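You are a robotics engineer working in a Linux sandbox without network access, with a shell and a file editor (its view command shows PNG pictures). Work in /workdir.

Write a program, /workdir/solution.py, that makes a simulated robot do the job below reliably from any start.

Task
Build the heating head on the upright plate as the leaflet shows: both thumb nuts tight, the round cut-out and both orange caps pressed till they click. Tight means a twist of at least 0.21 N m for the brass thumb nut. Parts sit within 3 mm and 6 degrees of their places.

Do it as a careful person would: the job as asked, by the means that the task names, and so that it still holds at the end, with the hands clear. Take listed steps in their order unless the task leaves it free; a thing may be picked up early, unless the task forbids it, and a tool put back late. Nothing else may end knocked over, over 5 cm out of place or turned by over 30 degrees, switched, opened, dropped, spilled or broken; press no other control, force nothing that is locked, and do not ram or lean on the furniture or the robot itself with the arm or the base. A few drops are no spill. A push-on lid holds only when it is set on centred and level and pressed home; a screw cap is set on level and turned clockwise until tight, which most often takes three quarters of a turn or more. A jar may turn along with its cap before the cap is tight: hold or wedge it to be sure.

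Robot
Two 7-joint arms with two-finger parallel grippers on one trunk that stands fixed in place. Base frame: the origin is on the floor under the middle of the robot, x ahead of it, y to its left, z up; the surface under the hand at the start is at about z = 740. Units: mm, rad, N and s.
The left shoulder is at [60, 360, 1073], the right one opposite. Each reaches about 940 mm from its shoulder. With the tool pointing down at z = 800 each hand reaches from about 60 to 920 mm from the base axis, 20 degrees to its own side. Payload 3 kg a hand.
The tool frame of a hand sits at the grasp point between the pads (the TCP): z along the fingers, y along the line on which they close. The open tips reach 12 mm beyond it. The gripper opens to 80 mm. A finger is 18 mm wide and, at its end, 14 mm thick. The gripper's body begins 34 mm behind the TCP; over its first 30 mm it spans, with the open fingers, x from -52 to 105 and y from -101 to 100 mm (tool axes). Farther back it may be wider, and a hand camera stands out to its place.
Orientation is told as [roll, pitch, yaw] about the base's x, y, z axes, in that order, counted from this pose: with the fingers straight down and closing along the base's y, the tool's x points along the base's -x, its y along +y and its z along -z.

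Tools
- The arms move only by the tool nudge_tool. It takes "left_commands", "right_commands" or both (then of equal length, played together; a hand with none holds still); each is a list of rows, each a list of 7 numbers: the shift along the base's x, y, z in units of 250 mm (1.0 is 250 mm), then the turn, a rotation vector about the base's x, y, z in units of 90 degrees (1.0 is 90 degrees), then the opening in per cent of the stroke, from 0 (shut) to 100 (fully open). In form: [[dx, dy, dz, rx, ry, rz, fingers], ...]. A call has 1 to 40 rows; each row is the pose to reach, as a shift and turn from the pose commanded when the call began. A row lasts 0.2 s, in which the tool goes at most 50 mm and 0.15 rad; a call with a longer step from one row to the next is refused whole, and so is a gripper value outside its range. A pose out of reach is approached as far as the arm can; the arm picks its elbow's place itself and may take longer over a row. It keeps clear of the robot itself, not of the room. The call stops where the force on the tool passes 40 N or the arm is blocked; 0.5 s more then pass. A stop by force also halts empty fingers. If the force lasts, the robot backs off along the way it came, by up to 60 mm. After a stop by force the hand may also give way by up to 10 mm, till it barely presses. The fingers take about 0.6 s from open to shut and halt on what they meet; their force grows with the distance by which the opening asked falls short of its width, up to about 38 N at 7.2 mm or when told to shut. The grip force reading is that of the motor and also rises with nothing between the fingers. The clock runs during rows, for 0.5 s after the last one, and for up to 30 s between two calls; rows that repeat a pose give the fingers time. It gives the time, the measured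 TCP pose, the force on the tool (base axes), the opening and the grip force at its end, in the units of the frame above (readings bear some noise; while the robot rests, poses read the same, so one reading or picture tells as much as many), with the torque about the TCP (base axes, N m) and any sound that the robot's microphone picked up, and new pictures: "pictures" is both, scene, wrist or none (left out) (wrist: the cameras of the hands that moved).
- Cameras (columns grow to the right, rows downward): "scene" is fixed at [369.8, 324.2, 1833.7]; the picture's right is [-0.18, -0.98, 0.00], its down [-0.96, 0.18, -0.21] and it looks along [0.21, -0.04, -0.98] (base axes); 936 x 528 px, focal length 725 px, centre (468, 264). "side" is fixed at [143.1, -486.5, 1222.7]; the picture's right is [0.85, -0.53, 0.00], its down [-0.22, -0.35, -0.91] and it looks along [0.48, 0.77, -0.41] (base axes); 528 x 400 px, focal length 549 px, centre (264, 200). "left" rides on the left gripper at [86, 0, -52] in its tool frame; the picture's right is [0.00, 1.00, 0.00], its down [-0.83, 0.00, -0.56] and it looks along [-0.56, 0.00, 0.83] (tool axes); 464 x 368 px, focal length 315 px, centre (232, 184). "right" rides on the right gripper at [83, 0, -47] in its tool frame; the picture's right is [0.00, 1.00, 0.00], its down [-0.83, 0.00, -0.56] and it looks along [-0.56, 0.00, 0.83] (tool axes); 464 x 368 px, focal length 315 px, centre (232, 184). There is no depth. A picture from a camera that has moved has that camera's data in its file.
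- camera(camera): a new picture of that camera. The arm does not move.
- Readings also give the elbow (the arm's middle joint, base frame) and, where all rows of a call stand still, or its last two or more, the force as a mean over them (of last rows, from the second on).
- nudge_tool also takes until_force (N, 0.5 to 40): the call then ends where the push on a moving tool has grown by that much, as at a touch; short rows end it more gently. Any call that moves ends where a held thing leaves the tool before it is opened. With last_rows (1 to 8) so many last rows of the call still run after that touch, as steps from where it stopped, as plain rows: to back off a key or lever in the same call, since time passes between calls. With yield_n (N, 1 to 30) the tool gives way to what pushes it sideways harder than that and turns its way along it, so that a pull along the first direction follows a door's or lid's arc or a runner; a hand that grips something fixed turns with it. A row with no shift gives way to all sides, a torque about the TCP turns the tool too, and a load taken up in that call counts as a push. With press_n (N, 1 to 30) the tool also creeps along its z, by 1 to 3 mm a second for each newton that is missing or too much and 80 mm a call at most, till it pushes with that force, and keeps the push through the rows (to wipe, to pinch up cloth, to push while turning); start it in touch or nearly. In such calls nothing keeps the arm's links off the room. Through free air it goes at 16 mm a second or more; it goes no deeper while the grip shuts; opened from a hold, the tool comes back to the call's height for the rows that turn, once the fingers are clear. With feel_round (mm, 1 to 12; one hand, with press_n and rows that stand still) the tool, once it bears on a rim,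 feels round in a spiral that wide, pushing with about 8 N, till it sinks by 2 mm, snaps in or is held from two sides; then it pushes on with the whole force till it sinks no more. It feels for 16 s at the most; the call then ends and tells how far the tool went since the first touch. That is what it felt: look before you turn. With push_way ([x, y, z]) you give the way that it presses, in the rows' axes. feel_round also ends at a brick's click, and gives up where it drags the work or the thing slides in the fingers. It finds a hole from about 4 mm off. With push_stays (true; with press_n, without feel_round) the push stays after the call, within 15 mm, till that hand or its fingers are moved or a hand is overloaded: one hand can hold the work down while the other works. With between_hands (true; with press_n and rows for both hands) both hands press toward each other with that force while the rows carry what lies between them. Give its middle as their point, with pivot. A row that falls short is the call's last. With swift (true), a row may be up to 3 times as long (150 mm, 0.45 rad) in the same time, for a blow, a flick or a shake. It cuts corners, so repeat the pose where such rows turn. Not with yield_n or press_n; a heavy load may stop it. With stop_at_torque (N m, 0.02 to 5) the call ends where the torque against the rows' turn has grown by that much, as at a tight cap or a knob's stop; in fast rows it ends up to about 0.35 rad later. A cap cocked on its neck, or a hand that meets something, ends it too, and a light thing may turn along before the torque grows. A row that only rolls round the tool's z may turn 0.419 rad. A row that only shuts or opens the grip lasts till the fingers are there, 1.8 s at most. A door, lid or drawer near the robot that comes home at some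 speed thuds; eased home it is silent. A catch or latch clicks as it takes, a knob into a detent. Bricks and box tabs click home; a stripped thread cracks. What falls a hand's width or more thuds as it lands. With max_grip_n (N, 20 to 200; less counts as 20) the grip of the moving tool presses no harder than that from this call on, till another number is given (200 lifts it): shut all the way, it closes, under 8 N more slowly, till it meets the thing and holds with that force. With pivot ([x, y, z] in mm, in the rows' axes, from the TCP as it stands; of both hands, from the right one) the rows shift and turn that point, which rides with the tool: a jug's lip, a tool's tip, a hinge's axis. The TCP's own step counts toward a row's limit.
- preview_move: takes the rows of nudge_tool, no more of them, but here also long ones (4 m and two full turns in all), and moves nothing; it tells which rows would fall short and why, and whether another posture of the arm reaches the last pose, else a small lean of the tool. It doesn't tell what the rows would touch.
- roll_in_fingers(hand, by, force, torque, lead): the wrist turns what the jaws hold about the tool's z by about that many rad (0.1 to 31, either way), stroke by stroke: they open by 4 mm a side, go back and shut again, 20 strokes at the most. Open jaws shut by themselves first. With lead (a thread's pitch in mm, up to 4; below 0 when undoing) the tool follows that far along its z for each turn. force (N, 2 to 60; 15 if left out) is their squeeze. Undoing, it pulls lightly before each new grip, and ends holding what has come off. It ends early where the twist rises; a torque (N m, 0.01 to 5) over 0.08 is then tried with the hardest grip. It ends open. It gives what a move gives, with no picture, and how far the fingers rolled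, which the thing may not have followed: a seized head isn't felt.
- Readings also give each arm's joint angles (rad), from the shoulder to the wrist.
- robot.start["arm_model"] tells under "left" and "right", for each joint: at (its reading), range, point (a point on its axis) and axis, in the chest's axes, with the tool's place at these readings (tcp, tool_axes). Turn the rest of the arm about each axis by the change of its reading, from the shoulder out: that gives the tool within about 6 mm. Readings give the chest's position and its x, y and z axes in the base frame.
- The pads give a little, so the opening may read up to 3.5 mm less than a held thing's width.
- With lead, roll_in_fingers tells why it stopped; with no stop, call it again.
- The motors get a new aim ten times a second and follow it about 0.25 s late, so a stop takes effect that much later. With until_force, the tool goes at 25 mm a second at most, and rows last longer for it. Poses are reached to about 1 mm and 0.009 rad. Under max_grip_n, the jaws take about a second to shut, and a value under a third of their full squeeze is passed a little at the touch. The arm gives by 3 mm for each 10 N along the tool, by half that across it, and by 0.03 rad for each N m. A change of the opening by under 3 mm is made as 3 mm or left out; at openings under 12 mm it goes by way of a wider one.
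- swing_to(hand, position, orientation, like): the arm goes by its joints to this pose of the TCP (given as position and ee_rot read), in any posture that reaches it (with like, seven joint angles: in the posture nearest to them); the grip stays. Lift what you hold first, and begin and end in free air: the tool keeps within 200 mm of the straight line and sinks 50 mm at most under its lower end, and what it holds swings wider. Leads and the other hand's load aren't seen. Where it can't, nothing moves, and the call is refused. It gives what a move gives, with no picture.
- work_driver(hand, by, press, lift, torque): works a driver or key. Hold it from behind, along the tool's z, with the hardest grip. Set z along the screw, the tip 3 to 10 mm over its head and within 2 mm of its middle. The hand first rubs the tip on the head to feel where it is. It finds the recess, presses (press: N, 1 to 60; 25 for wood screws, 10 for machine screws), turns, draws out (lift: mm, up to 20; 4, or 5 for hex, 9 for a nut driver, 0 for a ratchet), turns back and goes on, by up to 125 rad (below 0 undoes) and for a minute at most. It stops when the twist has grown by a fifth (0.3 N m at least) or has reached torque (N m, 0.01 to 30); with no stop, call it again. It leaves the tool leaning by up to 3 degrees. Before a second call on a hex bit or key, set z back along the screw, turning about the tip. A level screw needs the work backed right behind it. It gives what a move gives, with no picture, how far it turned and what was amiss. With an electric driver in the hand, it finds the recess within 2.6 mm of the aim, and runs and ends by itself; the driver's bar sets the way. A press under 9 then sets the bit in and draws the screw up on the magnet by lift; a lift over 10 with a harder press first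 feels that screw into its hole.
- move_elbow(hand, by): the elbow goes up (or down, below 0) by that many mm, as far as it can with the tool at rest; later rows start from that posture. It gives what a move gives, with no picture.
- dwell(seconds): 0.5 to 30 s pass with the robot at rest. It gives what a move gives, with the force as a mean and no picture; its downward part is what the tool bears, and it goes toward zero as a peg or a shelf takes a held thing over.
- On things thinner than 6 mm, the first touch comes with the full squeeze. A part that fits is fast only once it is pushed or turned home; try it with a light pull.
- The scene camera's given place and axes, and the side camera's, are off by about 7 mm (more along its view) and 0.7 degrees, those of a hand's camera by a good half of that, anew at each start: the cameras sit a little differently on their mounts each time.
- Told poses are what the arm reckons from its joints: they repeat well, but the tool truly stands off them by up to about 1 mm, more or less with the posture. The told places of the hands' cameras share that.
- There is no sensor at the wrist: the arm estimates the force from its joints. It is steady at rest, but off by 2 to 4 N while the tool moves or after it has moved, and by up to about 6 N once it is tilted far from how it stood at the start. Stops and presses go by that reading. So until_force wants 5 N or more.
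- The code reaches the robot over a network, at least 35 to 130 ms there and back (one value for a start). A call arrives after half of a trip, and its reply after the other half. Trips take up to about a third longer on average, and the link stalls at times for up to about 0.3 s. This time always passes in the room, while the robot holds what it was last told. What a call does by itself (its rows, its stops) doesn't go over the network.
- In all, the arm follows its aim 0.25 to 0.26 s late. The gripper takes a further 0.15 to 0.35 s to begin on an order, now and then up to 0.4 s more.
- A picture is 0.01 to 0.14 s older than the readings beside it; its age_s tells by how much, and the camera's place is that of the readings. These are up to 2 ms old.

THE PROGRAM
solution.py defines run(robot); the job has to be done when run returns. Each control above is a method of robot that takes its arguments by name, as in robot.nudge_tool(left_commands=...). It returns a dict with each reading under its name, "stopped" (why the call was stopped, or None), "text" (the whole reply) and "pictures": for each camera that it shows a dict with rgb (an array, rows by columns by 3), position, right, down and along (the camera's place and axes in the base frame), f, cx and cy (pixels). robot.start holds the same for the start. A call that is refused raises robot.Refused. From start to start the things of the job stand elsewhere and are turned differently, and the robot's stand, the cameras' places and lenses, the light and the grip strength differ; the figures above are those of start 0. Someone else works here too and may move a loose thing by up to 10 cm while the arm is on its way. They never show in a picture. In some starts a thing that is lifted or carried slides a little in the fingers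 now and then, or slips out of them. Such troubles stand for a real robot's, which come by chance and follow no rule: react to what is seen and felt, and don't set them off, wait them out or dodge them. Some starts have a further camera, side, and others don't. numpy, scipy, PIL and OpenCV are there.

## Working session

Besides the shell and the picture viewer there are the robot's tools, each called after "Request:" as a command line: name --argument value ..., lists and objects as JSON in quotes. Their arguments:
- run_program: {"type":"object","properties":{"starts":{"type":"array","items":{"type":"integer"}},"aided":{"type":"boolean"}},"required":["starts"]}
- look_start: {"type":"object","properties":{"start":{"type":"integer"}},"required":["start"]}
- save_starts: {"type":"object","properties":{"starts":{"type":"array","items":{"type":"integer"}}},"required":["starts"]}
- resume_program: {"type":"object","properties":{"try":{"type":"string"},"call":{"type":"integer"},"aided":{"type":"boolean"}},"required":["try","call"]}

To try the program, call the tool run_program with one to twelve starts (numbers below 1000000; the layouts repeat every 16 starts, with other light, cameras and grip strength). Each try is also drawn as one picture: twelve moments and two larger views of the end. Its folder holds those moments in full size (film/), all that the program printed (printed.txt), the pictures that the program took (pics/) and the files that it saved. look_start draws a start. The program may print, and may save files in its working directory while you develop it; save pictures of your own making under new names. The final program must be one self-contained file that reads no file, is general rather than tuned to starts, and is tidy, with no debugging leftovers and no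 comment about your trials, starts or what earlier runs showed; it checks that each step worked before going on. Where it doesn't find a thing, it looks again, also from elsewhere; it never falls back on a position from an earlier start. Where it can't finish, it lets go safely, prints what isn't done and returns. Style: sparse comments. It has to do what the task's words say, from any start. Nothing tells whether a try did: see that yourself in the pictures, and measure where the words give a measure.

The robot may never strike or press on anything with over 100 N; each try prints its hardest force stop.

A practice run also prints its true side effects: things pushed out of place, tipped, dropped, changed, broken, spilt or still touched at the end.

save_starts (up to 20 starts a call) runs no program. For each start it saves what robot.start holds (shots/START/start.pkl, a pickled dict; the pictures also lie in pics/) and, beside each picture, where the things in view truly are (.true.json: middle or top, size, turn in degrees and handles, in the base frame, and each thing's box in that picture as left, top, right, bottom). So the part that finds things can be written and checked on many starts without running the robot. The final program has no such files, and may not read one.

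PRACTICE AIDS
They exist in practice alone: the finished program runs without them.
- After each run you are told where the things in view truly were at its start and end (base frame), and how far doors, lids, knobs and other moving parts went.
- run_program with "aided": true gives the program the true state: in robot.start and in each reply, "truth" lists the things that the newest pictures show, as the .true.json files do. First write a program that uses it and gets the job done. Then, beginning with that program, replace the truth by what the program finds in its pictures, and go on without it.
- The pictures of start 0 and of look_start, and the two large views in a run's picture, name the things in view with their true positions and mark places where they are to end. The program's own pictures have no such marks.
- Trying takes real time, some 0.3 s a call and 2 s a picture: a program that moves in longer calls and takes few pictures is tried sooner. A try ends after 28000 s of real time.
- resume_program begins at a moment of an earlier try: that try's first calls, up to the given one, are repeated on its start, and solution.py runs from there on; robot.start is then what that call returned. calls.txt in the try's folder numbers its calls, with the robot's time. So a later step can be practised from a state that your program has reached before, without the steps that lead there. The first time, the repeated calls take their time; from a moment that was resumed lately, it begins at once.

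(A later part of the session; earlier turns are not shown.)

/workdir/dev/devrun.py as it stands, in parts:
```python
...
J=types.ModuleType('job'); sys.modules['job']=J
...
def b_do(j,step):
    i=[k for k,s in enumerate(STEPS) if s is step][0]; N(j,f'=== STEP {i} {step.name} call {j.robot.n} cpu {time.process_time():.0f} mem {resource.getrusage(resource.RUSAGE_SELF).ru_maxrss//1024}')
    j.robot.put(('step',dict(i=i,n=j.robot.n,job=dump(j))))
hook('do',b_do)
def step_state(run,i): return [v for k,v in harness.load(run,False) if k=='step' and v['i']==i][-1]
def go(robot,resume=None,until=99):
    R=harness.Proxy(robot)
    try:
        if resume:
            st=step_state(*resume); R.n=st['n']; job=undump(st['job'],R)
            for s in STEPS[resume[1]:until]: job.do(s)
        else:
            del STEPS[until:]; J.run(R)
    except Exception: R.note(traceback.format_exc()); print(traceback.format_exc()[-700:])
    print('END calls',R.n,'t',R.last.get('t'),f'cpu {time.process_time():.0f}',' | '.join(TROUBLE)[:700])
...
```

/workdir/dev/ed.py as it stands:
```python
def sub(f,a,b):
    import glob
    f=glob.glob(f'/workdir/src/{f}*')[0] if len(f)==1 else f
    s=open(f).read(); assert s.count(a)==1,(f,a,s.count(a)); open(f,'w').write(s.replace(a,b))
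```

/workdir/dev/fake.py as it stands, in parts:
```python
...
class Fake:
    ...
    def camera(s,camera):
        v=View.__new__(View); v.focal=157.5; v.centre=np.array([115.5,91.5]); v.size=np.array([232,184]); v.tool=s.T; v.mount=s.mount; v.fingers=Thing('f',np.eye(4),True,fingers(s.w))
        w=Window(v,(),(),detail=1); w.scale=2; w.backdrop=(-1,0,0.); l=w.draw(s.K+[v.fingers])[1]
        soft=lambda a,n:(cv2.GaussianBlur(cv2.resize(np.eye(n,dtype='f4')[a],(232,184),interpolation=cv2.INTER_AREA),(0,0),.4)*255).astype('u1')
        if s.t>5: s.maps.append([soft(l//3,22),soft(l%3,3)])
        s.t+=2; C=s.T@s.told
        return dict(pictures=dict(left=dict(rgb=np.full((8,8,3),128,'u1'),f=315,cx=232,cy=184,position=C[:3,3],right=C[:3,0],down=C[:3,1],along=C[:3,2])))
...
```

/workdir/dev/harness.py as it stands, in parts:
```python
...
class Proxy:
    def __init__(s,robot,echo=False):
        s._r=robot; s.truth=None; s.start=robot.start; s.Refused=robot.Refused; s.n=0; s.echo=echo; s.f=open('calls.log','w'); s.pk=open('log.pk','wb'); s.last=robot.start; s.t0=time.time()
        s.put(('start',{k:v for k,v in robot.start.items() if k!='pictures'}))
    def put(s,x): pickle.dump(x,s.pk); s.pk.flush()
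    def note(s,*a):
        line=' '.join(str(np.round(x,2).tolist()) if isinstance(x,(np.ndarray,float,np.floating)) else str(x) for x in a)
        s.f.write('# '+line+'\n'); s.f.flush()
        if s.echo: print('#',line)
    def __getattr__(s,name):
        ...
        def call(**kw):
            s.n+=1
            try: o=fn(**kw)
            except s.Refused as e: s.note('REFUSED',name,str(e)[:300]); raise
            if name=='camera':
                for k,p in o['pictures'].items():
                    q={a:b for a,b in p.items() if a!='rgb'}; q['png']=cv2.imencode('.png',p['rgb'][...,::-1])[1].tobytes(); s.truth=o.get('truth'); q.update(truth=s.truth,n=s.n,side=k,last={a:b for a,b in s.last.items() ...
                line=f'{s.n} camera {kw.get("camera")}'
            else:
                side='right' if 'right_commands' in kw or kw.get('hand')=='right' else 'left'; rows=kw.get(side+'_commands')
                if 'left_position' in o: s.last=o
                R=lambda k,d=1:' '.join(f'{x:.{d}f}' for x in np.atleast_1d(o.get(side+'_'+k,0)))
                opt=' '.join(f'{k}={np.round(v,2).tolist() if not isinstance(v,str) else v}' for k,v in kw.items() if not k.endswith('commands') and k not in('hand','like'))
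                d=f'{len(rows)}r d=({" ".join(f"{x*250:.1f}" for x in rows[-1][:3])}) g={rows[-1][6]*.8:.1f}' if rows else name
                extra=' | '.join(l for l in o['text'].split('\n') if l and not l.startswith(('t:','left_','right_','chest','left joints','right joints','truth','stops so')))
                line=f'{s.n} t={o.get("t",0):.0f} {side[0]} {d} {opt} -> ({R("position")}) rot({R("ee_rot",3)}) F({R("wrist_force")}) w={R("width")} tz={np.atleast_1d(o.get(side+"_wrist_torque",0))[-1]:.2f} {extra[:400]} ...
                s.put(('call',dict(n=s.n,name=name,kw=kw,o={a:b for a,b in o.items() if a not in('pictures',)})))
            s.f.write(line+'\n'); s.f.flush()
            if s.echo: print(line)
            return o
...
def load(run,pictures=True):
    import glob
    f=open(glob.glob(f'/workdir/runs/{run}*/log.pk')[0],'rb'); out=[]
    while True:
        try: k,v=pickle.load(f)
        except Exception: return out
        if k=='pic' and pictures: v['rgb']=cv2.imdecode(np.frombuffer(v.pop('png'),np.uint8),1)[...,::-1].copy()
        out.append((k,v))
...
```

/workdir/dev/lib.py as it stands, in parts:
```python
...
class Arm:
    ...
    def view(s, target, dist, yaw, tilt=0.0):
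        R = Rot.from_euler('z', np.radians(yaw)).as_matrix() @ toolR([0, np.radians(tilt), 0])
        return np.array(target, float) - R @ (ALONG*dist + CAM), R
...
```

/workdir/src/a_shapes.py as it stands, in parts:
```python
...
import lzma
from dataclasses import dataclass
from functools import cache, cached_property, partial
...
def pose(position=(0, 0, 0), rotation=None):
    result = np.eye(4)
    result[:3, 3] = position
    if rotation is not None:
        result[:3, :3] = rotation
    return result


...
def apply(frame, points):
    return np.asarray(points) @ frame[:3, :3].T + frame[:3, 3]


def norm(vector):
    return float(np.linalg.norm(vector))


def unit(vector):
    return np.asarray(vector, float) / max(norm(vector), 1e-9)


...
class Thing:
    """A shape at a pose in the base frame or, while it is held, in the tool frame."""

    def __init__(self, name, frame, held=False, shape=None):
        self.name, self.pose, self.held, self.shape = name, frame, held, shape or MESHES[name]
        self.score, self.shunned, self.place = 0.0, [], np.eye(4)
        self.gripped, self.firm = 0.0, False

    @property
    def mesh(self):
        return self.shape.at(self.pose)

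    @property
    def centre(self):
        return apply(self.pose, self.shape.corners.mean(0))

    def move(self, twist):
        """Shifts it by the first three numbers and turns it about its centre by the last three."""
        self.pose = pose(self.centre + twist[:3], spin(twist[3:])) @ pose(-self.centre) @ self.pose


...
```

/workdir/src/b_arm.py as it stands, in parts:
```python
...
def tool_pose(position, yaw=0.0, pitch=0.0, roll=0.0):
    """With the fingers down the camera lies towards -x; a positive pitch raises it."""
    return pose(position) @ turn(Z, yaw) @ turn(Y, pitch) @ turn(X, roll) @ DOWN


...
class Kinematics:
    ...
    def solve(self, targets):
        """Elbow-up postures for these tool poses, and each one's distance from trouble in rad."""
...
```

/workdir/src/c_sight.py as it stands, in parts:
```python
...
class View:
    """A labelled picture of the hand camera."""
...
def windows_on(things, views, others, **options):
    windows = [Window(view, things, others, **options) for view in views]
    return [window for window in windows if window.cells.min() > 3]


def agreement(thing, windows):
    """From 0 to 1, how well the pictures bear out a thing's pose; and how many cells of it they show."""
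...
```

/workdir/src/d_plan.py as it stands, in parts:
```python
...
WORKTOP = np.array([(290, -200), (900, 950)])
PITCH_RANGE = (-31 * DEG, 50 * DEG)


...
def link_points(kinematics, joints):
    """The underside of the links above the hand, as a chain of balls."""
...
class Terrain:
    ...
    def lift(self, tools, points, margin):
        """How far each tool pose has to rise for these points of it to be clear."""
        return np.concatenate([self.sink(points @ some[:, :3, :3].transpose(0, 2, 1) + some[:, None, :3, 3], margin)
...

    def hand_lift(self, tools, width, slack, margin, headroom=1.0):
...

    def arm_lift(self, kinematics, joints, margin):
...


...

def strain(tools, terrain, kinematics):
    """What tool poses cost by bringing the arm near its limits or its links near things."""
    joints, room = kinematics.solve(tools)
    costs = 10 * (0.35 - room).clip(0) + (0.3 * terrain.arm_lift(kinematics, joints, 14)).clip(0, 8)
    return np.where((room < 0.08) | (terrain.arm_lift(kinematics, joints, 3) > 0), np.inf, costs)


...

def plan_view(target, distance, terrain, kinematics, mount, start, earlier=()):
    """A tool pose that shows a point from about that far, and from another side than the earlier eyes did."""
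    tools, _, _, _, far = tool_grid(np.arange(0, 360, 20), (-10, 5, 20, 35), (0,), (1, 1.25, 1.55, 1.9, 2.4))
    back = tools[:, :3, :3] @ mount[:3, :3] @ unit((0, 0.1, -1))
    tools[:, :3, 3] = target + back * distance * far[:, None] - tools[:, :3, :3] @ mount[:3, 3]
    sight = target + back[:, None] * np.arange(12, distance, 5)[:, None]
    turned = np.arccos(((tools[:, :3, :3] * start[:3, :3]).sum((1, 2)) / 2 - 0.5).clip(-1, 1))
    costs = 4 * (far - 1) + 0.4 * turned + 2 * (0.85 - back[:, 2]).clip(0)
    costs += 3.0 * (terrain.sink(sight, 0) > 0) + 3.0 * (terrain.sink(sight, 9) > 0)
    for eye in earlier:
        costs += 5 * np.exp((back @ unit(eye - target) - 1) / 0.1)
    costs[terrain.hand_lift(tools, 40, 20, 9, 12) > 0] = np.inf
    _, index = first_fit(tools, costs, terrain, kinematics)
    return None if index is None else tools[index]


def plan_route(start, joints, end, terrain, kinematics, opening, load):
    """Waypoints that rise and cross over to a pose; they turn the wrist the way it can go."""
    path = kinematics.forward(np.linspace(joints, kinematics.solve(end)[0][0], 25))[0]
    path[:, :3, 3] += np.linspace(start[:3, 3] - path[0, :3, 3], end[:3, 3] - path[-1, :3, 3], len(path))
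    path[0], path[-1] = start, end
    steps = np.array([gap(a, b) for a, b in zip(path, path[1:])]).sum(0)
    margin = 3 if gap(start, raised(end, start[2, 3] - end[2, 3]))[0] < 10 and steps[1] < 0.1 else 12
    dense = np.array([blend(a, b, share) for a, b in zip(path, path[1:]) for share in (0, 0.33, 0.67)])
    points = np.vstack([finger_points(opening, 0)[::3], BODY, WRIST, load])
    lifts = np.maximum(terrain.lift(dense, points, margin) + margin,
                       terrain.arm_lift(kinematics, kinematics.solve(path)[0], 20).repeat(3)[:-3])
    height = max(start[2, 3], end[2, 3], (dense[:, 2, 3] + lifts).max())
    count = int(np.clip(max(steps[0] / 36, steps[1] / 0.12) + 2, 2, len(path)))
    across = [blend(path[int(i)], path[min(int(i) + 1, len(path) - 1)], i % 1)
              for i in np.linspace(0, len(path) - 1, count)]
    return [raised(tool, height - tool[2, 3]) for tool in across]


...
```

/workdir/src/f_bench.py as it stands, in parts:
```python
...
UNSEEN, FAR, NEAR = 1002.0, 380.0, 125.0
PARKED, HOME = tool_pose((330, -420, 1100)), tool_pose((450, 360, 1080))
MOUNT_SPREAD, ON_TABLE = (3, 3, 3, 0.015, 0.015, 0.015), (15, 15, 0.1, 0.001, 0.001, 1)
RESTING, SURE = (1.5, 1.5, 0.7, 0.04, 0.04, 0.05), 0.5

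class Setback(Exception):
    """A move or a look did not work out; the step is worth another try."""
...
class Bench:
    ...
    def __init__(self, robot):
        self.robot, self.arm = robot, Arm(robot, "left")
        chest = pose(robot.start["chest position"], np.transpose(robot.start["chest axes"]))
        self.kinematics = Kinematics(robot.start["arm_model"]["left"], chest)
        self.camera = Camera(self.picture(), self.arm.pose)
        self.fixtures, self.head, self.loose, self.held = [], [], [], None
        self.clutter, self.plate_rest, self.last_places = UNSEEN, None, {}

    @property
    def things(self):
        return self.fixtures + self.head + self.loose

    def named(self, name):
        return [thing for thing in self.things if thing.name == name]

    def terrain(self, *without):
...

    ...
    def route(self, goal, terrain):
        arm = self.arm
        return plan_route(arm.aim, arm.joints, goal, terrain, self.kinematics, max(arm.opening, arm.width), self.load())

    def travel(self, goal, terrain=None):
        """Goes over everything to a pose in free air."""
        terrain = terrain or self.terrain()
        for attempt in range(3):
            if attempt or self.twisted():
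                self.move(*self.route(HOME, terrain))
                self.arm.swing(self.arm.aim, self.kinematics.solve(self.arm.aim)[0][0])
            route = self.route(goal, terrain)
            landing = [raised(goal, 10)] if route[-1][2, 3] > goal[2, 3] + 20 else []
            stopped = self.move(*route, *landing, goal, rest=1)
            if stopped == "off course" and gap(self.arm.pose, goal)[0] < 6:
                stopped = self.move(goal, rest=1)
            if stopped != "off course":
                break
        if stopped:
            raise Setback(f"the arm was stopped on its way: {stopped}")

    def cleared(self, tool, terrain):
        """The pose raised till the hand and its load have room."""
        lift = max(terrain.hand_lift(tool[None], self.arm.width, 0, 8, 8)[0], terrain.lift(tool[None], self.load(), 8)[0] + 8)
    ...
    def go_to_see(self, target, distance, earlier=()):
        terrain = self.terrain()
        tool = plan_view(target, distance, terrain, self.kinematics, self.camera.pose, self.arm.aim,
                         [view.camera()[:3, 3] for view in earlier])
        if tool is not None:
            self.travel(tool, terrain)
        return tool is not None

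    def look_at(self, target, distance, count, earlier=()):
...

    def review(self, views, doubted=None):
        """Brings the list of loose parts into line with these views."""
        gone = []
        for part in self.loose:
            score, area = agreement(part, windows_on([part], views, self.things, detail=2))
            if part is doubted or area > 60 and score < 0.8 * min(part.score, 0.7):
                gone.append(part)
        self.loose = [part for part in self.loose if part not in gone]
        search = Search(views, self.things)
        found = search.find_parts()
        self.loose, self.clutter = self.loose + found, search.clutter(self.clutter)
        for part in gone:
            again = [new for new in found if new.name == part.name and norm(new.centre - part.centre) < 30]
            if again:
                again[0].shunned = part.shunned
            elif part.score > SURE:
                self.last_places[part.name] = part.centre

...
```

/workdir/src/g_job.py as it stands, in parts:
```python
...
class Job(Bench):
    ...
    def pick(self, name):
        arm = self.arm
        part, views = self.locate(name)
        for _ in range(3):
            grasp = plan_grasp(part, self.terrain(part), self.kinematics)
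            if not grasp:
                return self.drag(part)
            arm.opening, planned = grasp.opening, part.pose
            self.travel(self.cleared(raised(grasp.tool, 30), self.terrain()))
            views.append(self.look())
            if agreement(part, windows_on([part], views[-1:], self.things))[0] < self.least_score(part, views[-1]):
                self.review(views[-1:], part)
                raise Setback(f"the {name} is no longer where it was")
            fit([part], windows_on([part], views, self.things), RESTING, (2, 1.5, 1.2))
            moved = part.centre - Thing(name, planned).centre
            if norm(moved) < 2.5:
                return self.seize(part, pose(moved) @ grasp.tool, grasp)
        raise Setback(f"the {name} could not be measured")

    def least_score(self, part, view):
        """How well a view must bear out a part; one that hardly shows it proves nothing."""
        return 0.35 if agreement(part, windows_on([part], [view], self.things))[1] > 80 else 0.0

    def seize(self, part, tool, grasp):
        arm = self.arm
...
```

View /workdir/v/a.png

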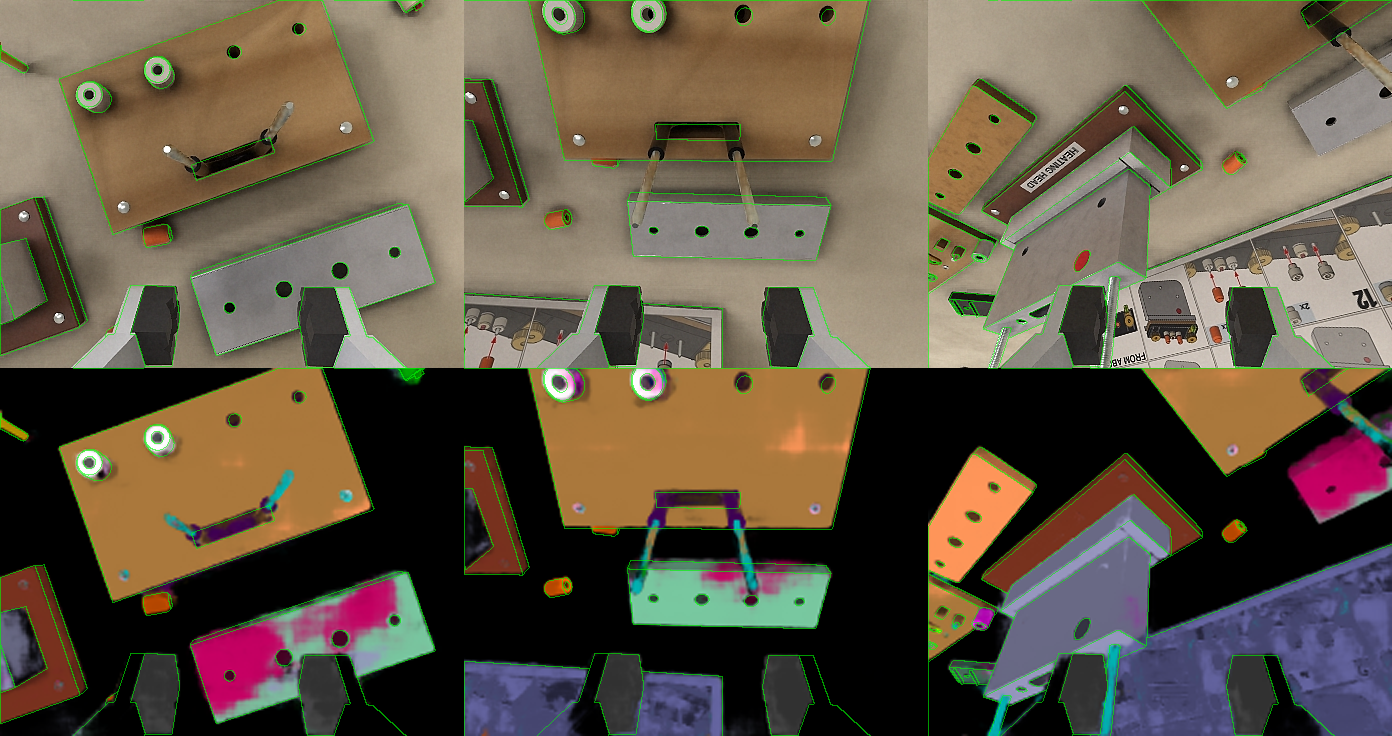

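```bash
cd /workdir/dev; python3 - <<'EOF'
from ed import sub
sub('d','''PITCH_RANGE = (-31 * DEG, 50 * DEG)
''','''PITCH_RANGE, WALL = (-31 * DEG, 50 * DEG), 1025.0
''')
sub('d','''def strain(tools, terrain, kinematics):
    """What tool poses cost by bringing the arm near its limits or its links near things."""
    joints, room = kinematics.solve(tools)
    costs = 10 * (0.35 - room).clip(0) + (0.3 * terrain.arm_lift(kinematics, joints, 14)).clip(0, 8)
    return np.where((room < 0.08) | (terrain.arm_lift(kinematics, joints, 3) > 0), np.inf, costs)
''','''def past_wall(tools, kinematics, joints):
    """How far the hand or the links reach beyond the line that they must keep from the side wall."""
    hand = tools[:, 1, :3] @ BODY.T + tools[:, 1, 3:]
    return np.maximum(hand.max(1), link_points(kinematics, joints)[..., 1].max(1)) - WALL


def strain(tools, terrain, kinematics):
    """What tool poses cost by bringing the arm near its limits or its links near things."""
    joints, room = kinematics.solve(tools)
    costs = 10 * (0.35 - room).clip(0) + (0.3 * terrain.arm_lift(kinematics, joints, 14)).clip(0, 8)
    beyond = past_wall(tools, kinematics, joints)
    barred = (room < 0.08) | (terrain.arm_lift(kinematics, joints, 3) > 0) | (beyond > 0)
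    return np.where(barred, np.inf, costs + 0.05 * (beyond + 40).clip(0))
''')
sub('d','''def plan_view(target, distance, terrain, kinematics, mount, start, earlier=()):''','''def plan_view(target, distance, terrain, lowest, kinematics, mount, start, earlier):''')
sub('d','''    costs[terrain.hand_lift(tools, 40, 20, 9, 12) > 0] = np.inf
''','''    costs[(terrain.hand_lift(tools, 40, 20, 9, 12) > 0) | (tools[:, 2, 3] < lowest + TIP)] = np.inf
''')
sub('d','''def plan_route(start, joints, end, terrain, kinematics, opening, load):''','''def plan_route(start, joints, end, terrain, lowest, kinematics, opening, load):''')
sub('d','''    path[0], path[-1] = start, end
    steps''','''    postures = kinematics.solve(path)[0]
    path[:, 1, 3] -= past_wall(path, kinematics, postures).clip(0)
    path[0], path[-1] = start, end
    steps''')
sub('d','''    lifts = np.maximum(terrain.lift(dense, points, margin) + margin,
                       terrain.arm_lift(kinematics, kinematics.solve(path)[0], 20).repeat(3)[:-3])
    height = max(start[2, 3], end[2, 3], (dense[:, 2, 3] + lifts).max())
''','''    lifts = np.maximum(terrain.lift(dense, points, margin) + margin,
                       terrain.arm_lift(kinematics, postures, 20).repeat(3)[:-3])
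    if margin > 3:
        lifts = np.maximum(lifts, lowest - (dense[:, 2, :3] @ points.T + dense[:, 2, 3:]).min(1))
    height = max(start[2, 3], end[2, 3], (dense[:, 2, 3] + lifts).max())
''')
sub('f','tool_pose((330, -420, 1100))','tool_pose((300, -500, 1120))')
sub('f','''        return plan_route(arm.aim, arm.joints, goal, terrain, self.kinematics, max(arm.opening, arm.width), self.load())
''','''        return plan_route(arm.aim, arm.joints, goal, terrain, self.lowest, self.kinematics,
                          max(arm.opening, arm.width), self.load())
''')
sub('f','''    def named(self, name):''','''    @property
    def lowest(self):
        """The height that clears any loose part, should one stand where it isn't expected."""
        tall_one_missing = not any(thing.name == "element" for thing in [*self.things, self.held or self.camera])
        return TABLE + (135 if tall_one_missing else 55) + self.caution

    def named(self, name):''')
sub('f','''        self.clutter, self.plate_rest, self.last_places = UNSEEN, None, {}
''','''        self.clutter, self.caution, self.plate_rest, self.last_places = UNSEEN, 0.0, None, {}
''')
sub('f','''        if stopped:
            raise Setback(f"the arm was stopped on its way: {stopped}")
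''','''        if stopped:
            self.caution = min(self.caution + 30, 90)
            self.move(pose(25 * unit(route[0][:3, 3] - self.arm.position) + 10 * Z) @ self.arm.aim, step=8)
            raise Setback("the arm was stopped on its way")
''')
sub('f','''        for attempt in range(3):
            if attempt or''','''        for attempt in range(2):
            if attempt or''')
sub('f','''        tool = plan_view(target, distance, terrain, self.kinematics, self.camera.pose, self.arm.aim,
                         [view.camera()[:3, 3] for view in earlier])
        if tool is not None:
            self.travel(tool, terrain)
        return tool is not None
''','''        tool = plan_view(target, distance, terrain, self.lowest, self.kinematics, self.camera.pose, self.arm.aim,
                         [view.camera()[:3, 3] for view in earlier])
        if tool is not None:
            with suppress(Setback):
                self.travel(tool, terrain)
                return True
        return False
''')
sub('a','from dataclasses import','from contextlib import suppress\nfrom dataclasses import')
sub('f','''            score, area = agreement(part, windows_on([part], views, self.things, detail=2))
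            if part is doubted or area > 60 and score < 0.8 * min(part.score, 0.7):
                gone.append(part)
''','''            if part is doubted or not self.still_there(part, views):
                gone.append(part)
''')
sub('f','''    def review(self, views, doubted=None):''','''    def still_there(self, part, views):
        """False if the views show that a part has gone; one that was only nudged is followed."""
        windows = windows_on([part], views, self.things, detail=2)
        (score, area), usual = agreement(part, windows), min(part.score, 0.7)
        if area < 60 or score > 0.8 * usual:
            return True
        before = part.pose
        fit([part], windows, NUDGED, (4, 3, 2, 1.5))
        if agreement(part, windows)[0] > max(score + 0.1, 0.8 * usual):
            return True
        part.pose = before
        return score > 0.45 * usual

    def review(self, views, doubted=None):''')
sub('f','RESTING, SURE = (1.5, 1.5, 0.7, 0.04, 0.04, 0.05), 0.5','RESTING, NUDGED, SURE = (1.5, 1.5, 0.7, 0.04, 0.04, 0.05), (5, 5, 0.5, 0.02, 0.02, 0.2), 0.5')
sub('f','''            for part in self.loose:
                if part.name == name and norm(part.centre - guess.centre) < 30 and part.score > SURE:
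''','''            least = SURE - 0.1 * any(norm(guess.centre - place) < 5 for place in refuted)
            for part in self.loose:
                if part.name == name and norm(part.centre - guess.centre) < 30 and part.score > least:
''')
sub('g','''            if agreement(part, windows_on([part], views[-1:], self.things))[0] < self.least_score(part, views[-1]):
''','''            if not self.still_there(part, views[-1:]):
''')
sub('g','''    def least_score(self, part, view):
        """How well a view must bear out a part; one that hardly shows it proves nothing."""
        return 0.35 if agreement(part, windows_on([part], [view], self.things))[1] > 80 else 0.0

''','')
sub('g','''            fit([part], windows_on([part], views, self.things), RESTING, (2, 1.5, 1.2))
''','''            views = views[-1:] if norm(part.centre - Thing(name, planned).centre) > 1 else views
            fit([part], windows_on([part], views, self.things), RESTING, (2, 1.5, 1.2))
''')
# dev teacher + early abort
sub('harness.py',"s.truth=o.get('truth'); q.update(","s.truth=p['truth']=o.get('truth'); p['n']=s.n; q.update(")
sub('harness.py',"            s.n+=1\n","            s.n+=1\n            if s.n>s.limit: raise RuntimeError('too many calls in this step')\n")
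sub('harness.py',"s._r=robot;","s._r=robot; s.limit=1e9;")
sub('devrun.py',"    j.robot.put(('step'","    j.robot.limit=j.robot.n+LIMIT; j.robot.put(('step'")
sub('devrun.py',"def go(robot,resume=None,until=99):\n","""LIMIT=1e9
_vi=View.__init__
def vi(s,p,*a): _vi(s,p,*a); s.truth=p.get('truth'); s.n=p.get('n')
View.__init__=vi
_ag=J.agreement
def taught(t,W):
    s,a=_ag(t,W); nm=dict(cutout='cut-out').get(t.name,t.name)
    if t.name in HOLDS and W:
        v=W[-1].view; c=apply(v.tool,t.centre) if t.held else t.centre; near=[x for w in W for x in (w.view.truth or []) if norm(c-x['centre'])<3.5]
        if any(x['name'].endswith(nm) for x in near): s+=.3
        elif near and t.name not in LARGE and not any(x['size'][0]>40 or x['size'][1]>40 for x in near): s*=.3
    return s,a
def go(robot,resume=None,until=99,teach=False,limit=170):
    global LIMIT; LIMIT=limit
    if teach: J.agreement=taught
""")
sub('devrun.py',"    except Exception: R.note(traceback.format_exc()); print(traceback.format_exc()[-700:])","    except Exception as e: R.note(traceback.format_exc()); print(traceback.format_exc()[-(100 if isinstance(e,(Hopeless,RuntimeError)) else 500):])")
sub('devrun.py',"    j.robot.limit=j.robot.n+LIMIT;","    j.robot.limit=j.robot.n+LIMIT+100*(step.name=='nut');")
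EOF
python3 - <<'EOF'
import harness
for k,v in harness.load('027',False):
    if k=='pic' and v['n']==69: print(v['truth'][:2])
EOF
time python3 fake.py 19; ./mk "teach=True"
```

```text
[{'name': 'hairpin heating element', 'centre': [632.0, 525.0, 804.0], 'size': [46.0, 8.0, 120.0], 'yaw': -90.0, 'tilt': 0, 'foot_top_z': [744.0, 864.0]}, {'name': 'brass heat sensor', 'centre': [522.0, 412.0, 763.0], 'size': [13.0, 13.0, 46.0], 'yaw': 21.0, 'tilt': 0, 'foot_top_z': [740.0, 786.0]}]
END calls 619 t 1274.7000000000025 cpu 101 
placed 19 of 19 worst 0.1521994055501085 [] mem 257
real	1m43.104s
user	1m35.882s
sys	0m4.734s
```

Request:
run_program --starts '[96,97,99,104]' --aided true

```text
start 96: the program ran to its end; ended at 856 s after 386 calls; force stops 0; side effects: none; picture: runs/028_start96/film.png
truly, at the start (base frame, mm): hairpin heating element middle [632.0, 525.0, 804.0], turned -90.0 degrees; brass heat sensor middle [522.0, 412.0, 763.0], turned 21.0 degrees; red thermal link middle [477.0, 520.0, 758.0], turned 118.0 degrees; blue ceramic bead middle [684.0, 158.0, 746.0], turned -140.0 degrees; steel spacer middle [758.0, 261.0, 749.0], turned -62.0 degrees; white ceramic bush middle [574.0, 503.0, 775.0], turned -90.0 degrees; blue ceramic bead middle [655.0, -138.0, 746.0], turned -8.0 degrees; steel spacer middle [642.0, 156.0, 757.0], turned 92.0 degrees; white ceramic bush middle [574.0, 463.0, 775.0], turned -90.0 degrees; steel heat shield middle [722.0, 548.0, 746.0], turned -91.0 degrees; brown insulating pad middle [571.0, 252.0, 745.0], turned 95.0 degrees; black flange middle [744.0, 29.0, 746.0], turned 40.0 degrees; yellow earth tag middle [605.0, 83.0, 753.0], turned -102.0 degrees; steel washer middle [632.0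, 38.0, 749.0], turned -94.0 degrees; brass thumb nut middle [507.0, -9.0, 747.0], turned -165.0 degrees; orange terminal cap middle [714.0, 417.0, 746.0], turned -75.0 degrees
truly, at the end (base frame, mm): hairpin heating element middle [655.0, 301.0, 852.0], turned -90.0 degrees; brass heat sensor middle [655.0, 263.0, 847.0], turned 0.0 degrees; red thermal link middle [655.0, 337.0, 850.0], turned 141.0 degrees; blue ceramic bead middle [654.0, 320.0, 862.0], turned -97.0 degrees; steel spacer middle [655.0, 244.0, 863.0], turned -9.0 degrees; white ceramic bush middle [574.0, 503.0, 775.0], turned -90.0 degrees; blue ceramic bead middle [654.0, 282.0, 862.0], turned 12.0 degrees; steel spacer middle [655.0, 356.0, 863.0], turned 158.0 degrees; white ceramic bush middle [574.0, 463.0, 775.0], turned -90.0 degrees; steel heat shield middle [720.0, 548.0, 746.0], turned -91.0 degrees; brown insulating pad middle [571.0, 252.0, 745.0], turned 95.0 degrees; black flange middle [744.0, 29.0, 746.0], turned 40.0 degrees; yellow earth tag middle [605.0, 83.0, 753.0], turned -102.0 degrees; steel washer middle [632.0, 38.0, 749.0], turned -94.0 degrees; brass thumb nut middle [507.0, -9.0, 747.0], turned -165.0 degrees; orange terminal cap middle [714.0, 417.0, 746.0], turned -75.0 degrees
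        ^^^^^^^^^^^^^^^^^^^^^^^^^^^^^^^^^^^^^^^^^^^^^^^^^
RuntimeError: too many calls in this step

END calls 387 t 856.4 cpu 119 156:the fingers met something on their way to the spacer | 186:the fingers met something on their way to the spacer | 195:the fingers met something on their way to the spacer | 228:the shield slipped out of the fingers

start 97: the program ran to its end; ended at 848 s after 342 calls; force stops 0; side effects: none; picture: runs/028_start97/film.png
truly, at the start (base frame, mm): hairpin heating element middle [682.0, 575.0, 804.0], turned -90.0 degrees; brass heat sensor middle [817.0, 524.0, 763.0], turned -62.0 degrees; red thermal link middle [671.0, 339.0, 768.0], turned -91.0 degrees; blue ceramic bead middle [661.0, 128.0, 754.0], turned 41.0 degrees; steel spacer middle [625.0, -43.0, 749.0], turned 22.0 degrees; white ceramic bush middle [624.0, 553.0, 775.0], turned -90.0 degrees; blue ceramic bead middle [530.0, 327.0, 746.0], turned 107.0 degrees; steel spacer middle [604.0, 265.0, 749.0], turned 174.0 degrees; white ceramic bush middle [624.0, 513.0, 775.0], turned -90.0 degrees; steel heat shield middle [701.0, 817.0, 746.0], turned 163.0 degrees; brown insulating pad middle [789.0, 195.0, 745.0], turned 176.0 degrees; black flange middle [829.0, 54.0, 746.0], turned -6.0 degrees; yellow earth tag middle [668.0, 160.0, 753.0], turned -88.0 degrees; steel washer middle [689.0, 85.0, 749.0], turned -79.0 degrees; brass thumb nut middle [829.0, 275.0, 747.0], turned -84.0 degrees; orange terminal cap middle [516.0, 582.0, 746.0], turned 54.0 degrees
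truly, at the end (base frame, mm): hairpin heating element middle [705.0, 350.0, 852.0], turned -90.0 degrees; brass heat sensor middle [706.0, 313.0, 847.0], turned 180.0 degrees; red thermal link middle [705.0, 387.0, 850.0], turned 154.0 degrees; blue ceramic bead middle [706.0, 369.0, 862.0], turned 107.0 degrees; steel spacer middle [705.0, 406.0, 863.0], turned 7.0 degrees; white ceramic bush middle [624.0, 553.0, 775.0], turned -90.0 degrees; blue ceramic bead middle [705.0, 331.0, 862.0], turned 105.0 degrees; steel spacer middle [705.0, 295.0, 863.0], turned 40.0 degrees; white ceramic bush middle [624.0, 513.0, 775.0], turned -90.0 degrees; steel heat shield middle [701.0, 817.0, 746.0], turned 163.0 degrees; brown insulating pad middle [789.0, 195.0, 745.0], turned 176.0 degrees; black flange middle [829.0, 54.0, 746.0], turned -6.0 degrees; yellow earth tag middle [667.0, 159.0, 753.0], turned -89.0 degrees; steel washer middle [689.0, 85.0, 749.0], turned -79.0 degrees; brass thumb nut middle [829.0, 275.0, 747.0], turned -84.0 degrees; orange terminal cap middle [516.0, 582.0, 746.0], turned 54.0 degrees
        ^^^^^^^^^^^^^^^^^^^^^^^^^^^^^^^^^^^^^^^^^^^^^^^^^
RuntimeError: too many calls in this step

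END calls 343 t 847.8 cpu 98 198:the spacer is not in its seat | 250:the arm was stopped on its way

start 99: the program ran to its end; ended at 573 s after 242 calls; force stops 4, the hardest at 44 N; side effects: hh fuse is still touched; picture: runs/028_start99/film.png
truly, at the start (base frame, mm): hairpin heating element middle [582.0, 475.0, 804.0], turned -90.0 degrees; brass heat sensor middle [458.0, 307.0, 763.0], turned 140.0 degrees; red thermal link middle [741.0, 524.0, 758.0], turned 176.0 degrees; blue ceramic bead middle [752.0, 387.0, 746.0], turned -148.0 degrees; steel spacer middle [442.0, -28.0, 749.0], turned -60.0 degrees; white ceramic bush middle [524.0, 453.0, 775.0], turned -90.0 degrees; blue ceramic bead middle [739.0, 141.0, 746.0], turned -36.0 degrees; steel spacer middle [536.0, -128.0, 749.0], turned 2.0 degrees; white ceramic bush middle [524.0, 413.0, 775.0], turned -90.0 degrees; steel heat shield middle [715.0, 301.0, 746.0], turned -77.0 degrees; brown insulating pad middle [418.0, 169.0, 745.0], turned 72.0 degrees; black flange middle [707.0, 0.0, 746.0], turned 137.0 degrees; yellow earth tag middle [562.0, 33.0, 753.0], turned -96.0 degrees; steel washer middle [586.0, -14.0, 749.0], turned -107.0 degrees; brass thumb nut middle [476.0, -139.0, 747.0], turned 2.0 degrees; orange terminal cap middle [595.0, 672.0, 746.0], turned -84.0 degrees
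truly, at the end (base frame, mm): hairpin heating element middle [605.0, 249.0, 863.0], turned -90.0 degrees; brass heat sensor middle [458.0, 307.0, 763.0], turned 140.0 degrees; red thermal link middle [524.0, 499.0, 801.0], turned 49.0 degrees; steel spacer middle [442.0, -28.0, 749.0], turned -60.0 degrees; white ceramic bush middle [524.0, 453.0, 775.0], turned -90.0 degrees; blue ceramic bead middle [739.0, 141.0, 746.0], turned -36.0 degrees; steel spacer middle [536.0, -128.0, 749.0], turned 2.0 degrees; white ceramic bush middle [524.0, 413.0, 775.0], turned -90.0 degrees; steel heat shield middle [715.0, 301.0, 746.0], turned -77.0 degrees; brown insulating pad middle [418.0, 169.0, 745.0], turned 72.0 degrees; black flange middle [707.0, 0.0, 746.0], turned 137.0 degrees; yellow earth tag middle [562.0, 33.0, 753.0], turned -96.0 degrees; steel washer middle [586.0, -14.0, 749.0], turned -107.0 degrees; brass thumb nut middle [476.0, -139.0, 747.0], turned 2.0 degrees; orange terminal cap middle [595.0, 672.0, 746.0], turned -84.0 degrees; brass thumb nut middle [390.0, 8.0, 747.0], turned 7.0 degrees
        ^^^^^^^^^^^^^^^^^^^^^^^^^^^^^^^^^^^^^^^^^^^^^^^^^
RuntimeError: too many calls in this step

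END calls 243 t 572.9 cpu 64 93:the link has shifted in the fingers | 118:the link did not go in | 127:the link did not go in | 153:the arm was stopped on its way | 158:the arm was stopped on its way | 171:the link did not go in | 180:the link did not go in | 210:the link has shifted in the fingers | 232:the arm was stopped on its way | 237:the arm was stopped on its way

start 104: the program ran to its end; ended at 1000 s after 405 calls; force stops 0; side effects: none; picture: runs/028_start104/film.png
truly, at the start (base frame, mm): hairpin heating element middle [682.0, 625.0, 804.0], turned -90.0 degrees; brass heat sensor middle [756.0, 632.0, 763.0], turned -5.0 degrees; red thermal link middle [667.0, 813.0, 758.0], turned -1.0 degrees; blue ceramic bead middle [767.0, 544.0, 746.0], turned 69.0 degrees; steel spacer middle [699.0, -4.0, 749.0], turned 136.0 degrees; white ceramic bush middle [624.0, 603.0, 775.0], turned -90.0 degrees; blue ceramic bead middle [610.0, 290.0, 746.0], turned 75.0 degrees; steel spacer middle [613.0, 362.0, 749.0], turned -124.0 degrees; white ceramic bush middle [624.0, 563.0, 775.0], turned -90.0 degrees; steel heat shield middle [493.0, 673.0, 746.0], turned -92.0 degrees; brown insulating pad middle [530.0, 410.0, 745.0], turned 100.0 degrees; black flange middle [804.0, 413.0, 746.0], turned 91.0 degrees; yellow earth tag middle [646.0, 217.0, 760.0], turned -75.0 degrees; steel washer middle [666.0, 139.0, 749.0], turned -101.0 degrees; brass thumb nut middle [864.0, 123.0, 747.0], turned 71.0 degrees; orange terminal cap middle [787.0, 593.0, 746.0], turned 81.0 degrees
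truly, at the end (base frame, mm): hairpin heating element middle [705.0, 400.0, 852.0], turned -90.0 degrees; red thermal link middle [706.0, 437.0, 850.0], turned -31.0 degrees; blue ceramic bead middle [704.0, 382.0, 863.0], turned 66.0 degrees; steel spacer middle [705.0, 344.0, 863.0], turned 41.0 degrees; white ceramic bush middle [624.0, 603.0, 775.0], turned -90.0 degrees; blue ceramic bead middle [704.0, 420.0, 862.0], turned 82.0 degrees; steel spacer middle [706.0, 456.0, 863.0], turned -19.0 degrees; white ceramic bush middle [624.0, 563.0, 775.0], turned -90.0 degrees; steel heat shield middle [706.0, 399.0, 868.0], turned -90.0 degrees; brown insulating pad middle [705.0, 399.0, 879.0], turned 90.0 degrees; black flange middle [812.0, 514.0, 746.0], turned 84.0 degrees; yellow earth tag middle [646.0, 217.0, 760.0], turned -75.0 degrees; steel washer middle [666.0, 139.0, 749.0], turned -101.0 degrees; brass thumb nut middle [864.0, 123.0, 747.0], turned 71.0 degrees; orange terminal cap middle [802.0, 605.0, 747.0], turned 2.0 degrees; brass thumb nut middle [742.0, 225.0, 747.0], turned -102.0 degrees
        ^^^^^^^^^^^^^^^^^^^^^^^^^^^^^^^^^^^^^^^^^^^^^^^^^
RuntimeError: too many calls in this step

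END calls 406 t 1000.0 cpu 251 252:the fingers met something on their way to the flange | 269:the fingers met something on their way to the flange | 278:the fingers met something on their way to the flange | 287:the fingers met something on their way to the flange | 297:the arm was stopped on its way | 301:the fingers met something on their way to the flange | 312:the fingers missed the flange | 321:there is no room to take the flange | 329:the arm was stopped on its way | 334:the arm was stopped on its way | 339:the arm was stopped on its way | 345:there is no room to take the flange | 350:there is no room to take the flange | 355:there is no room to take the flange | 360:there is no room to take the flange | 365:there i
```

```bash
cd /workdir && wc -l src/*.py dev/*.py
```

```text
   335 src/a_shapes.py
   135 src/b_arm.py
   269 src/c_sight.py
   370 src/d_plan.py
   181 src/e_scene.py
   251 src/f_bench.py
   265 src/g_job.py
     5 dev/S.py
    48 dev/ba.py
    15 dev/build.py
   112 dev/devrun.py
    79 dev/dims.py
     4 dev/ed.py
    69 dev/fake.py
    42 dev/geo.py
    44 dev/harness.py
    44 dev/lab_survey.py
    60 dev/lib.py
    24 dev/mech.py
    70 dev/mech2.py
   133 dev/net.py
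    25 dev/ovl.py
    33 dev/pv.py
    63 dev/reallab.py
    23 dev/rv.py
    13 dev/seg.py
     8 dev/show.py
   311 dev/synth.py
    16 dev/t1.py
    15 dev/t10.py
    15 dev/t2.py
    27 dev/t3.py
    35 dev/t4.py
     6 dev/t5.py
    10 dev/t6.py
    22 dev/t7.py
    12 dev/t8.py
    12 dev/t9.py
    20 dev/tex.py
    10 dev/topmap.py
  3231 total
```

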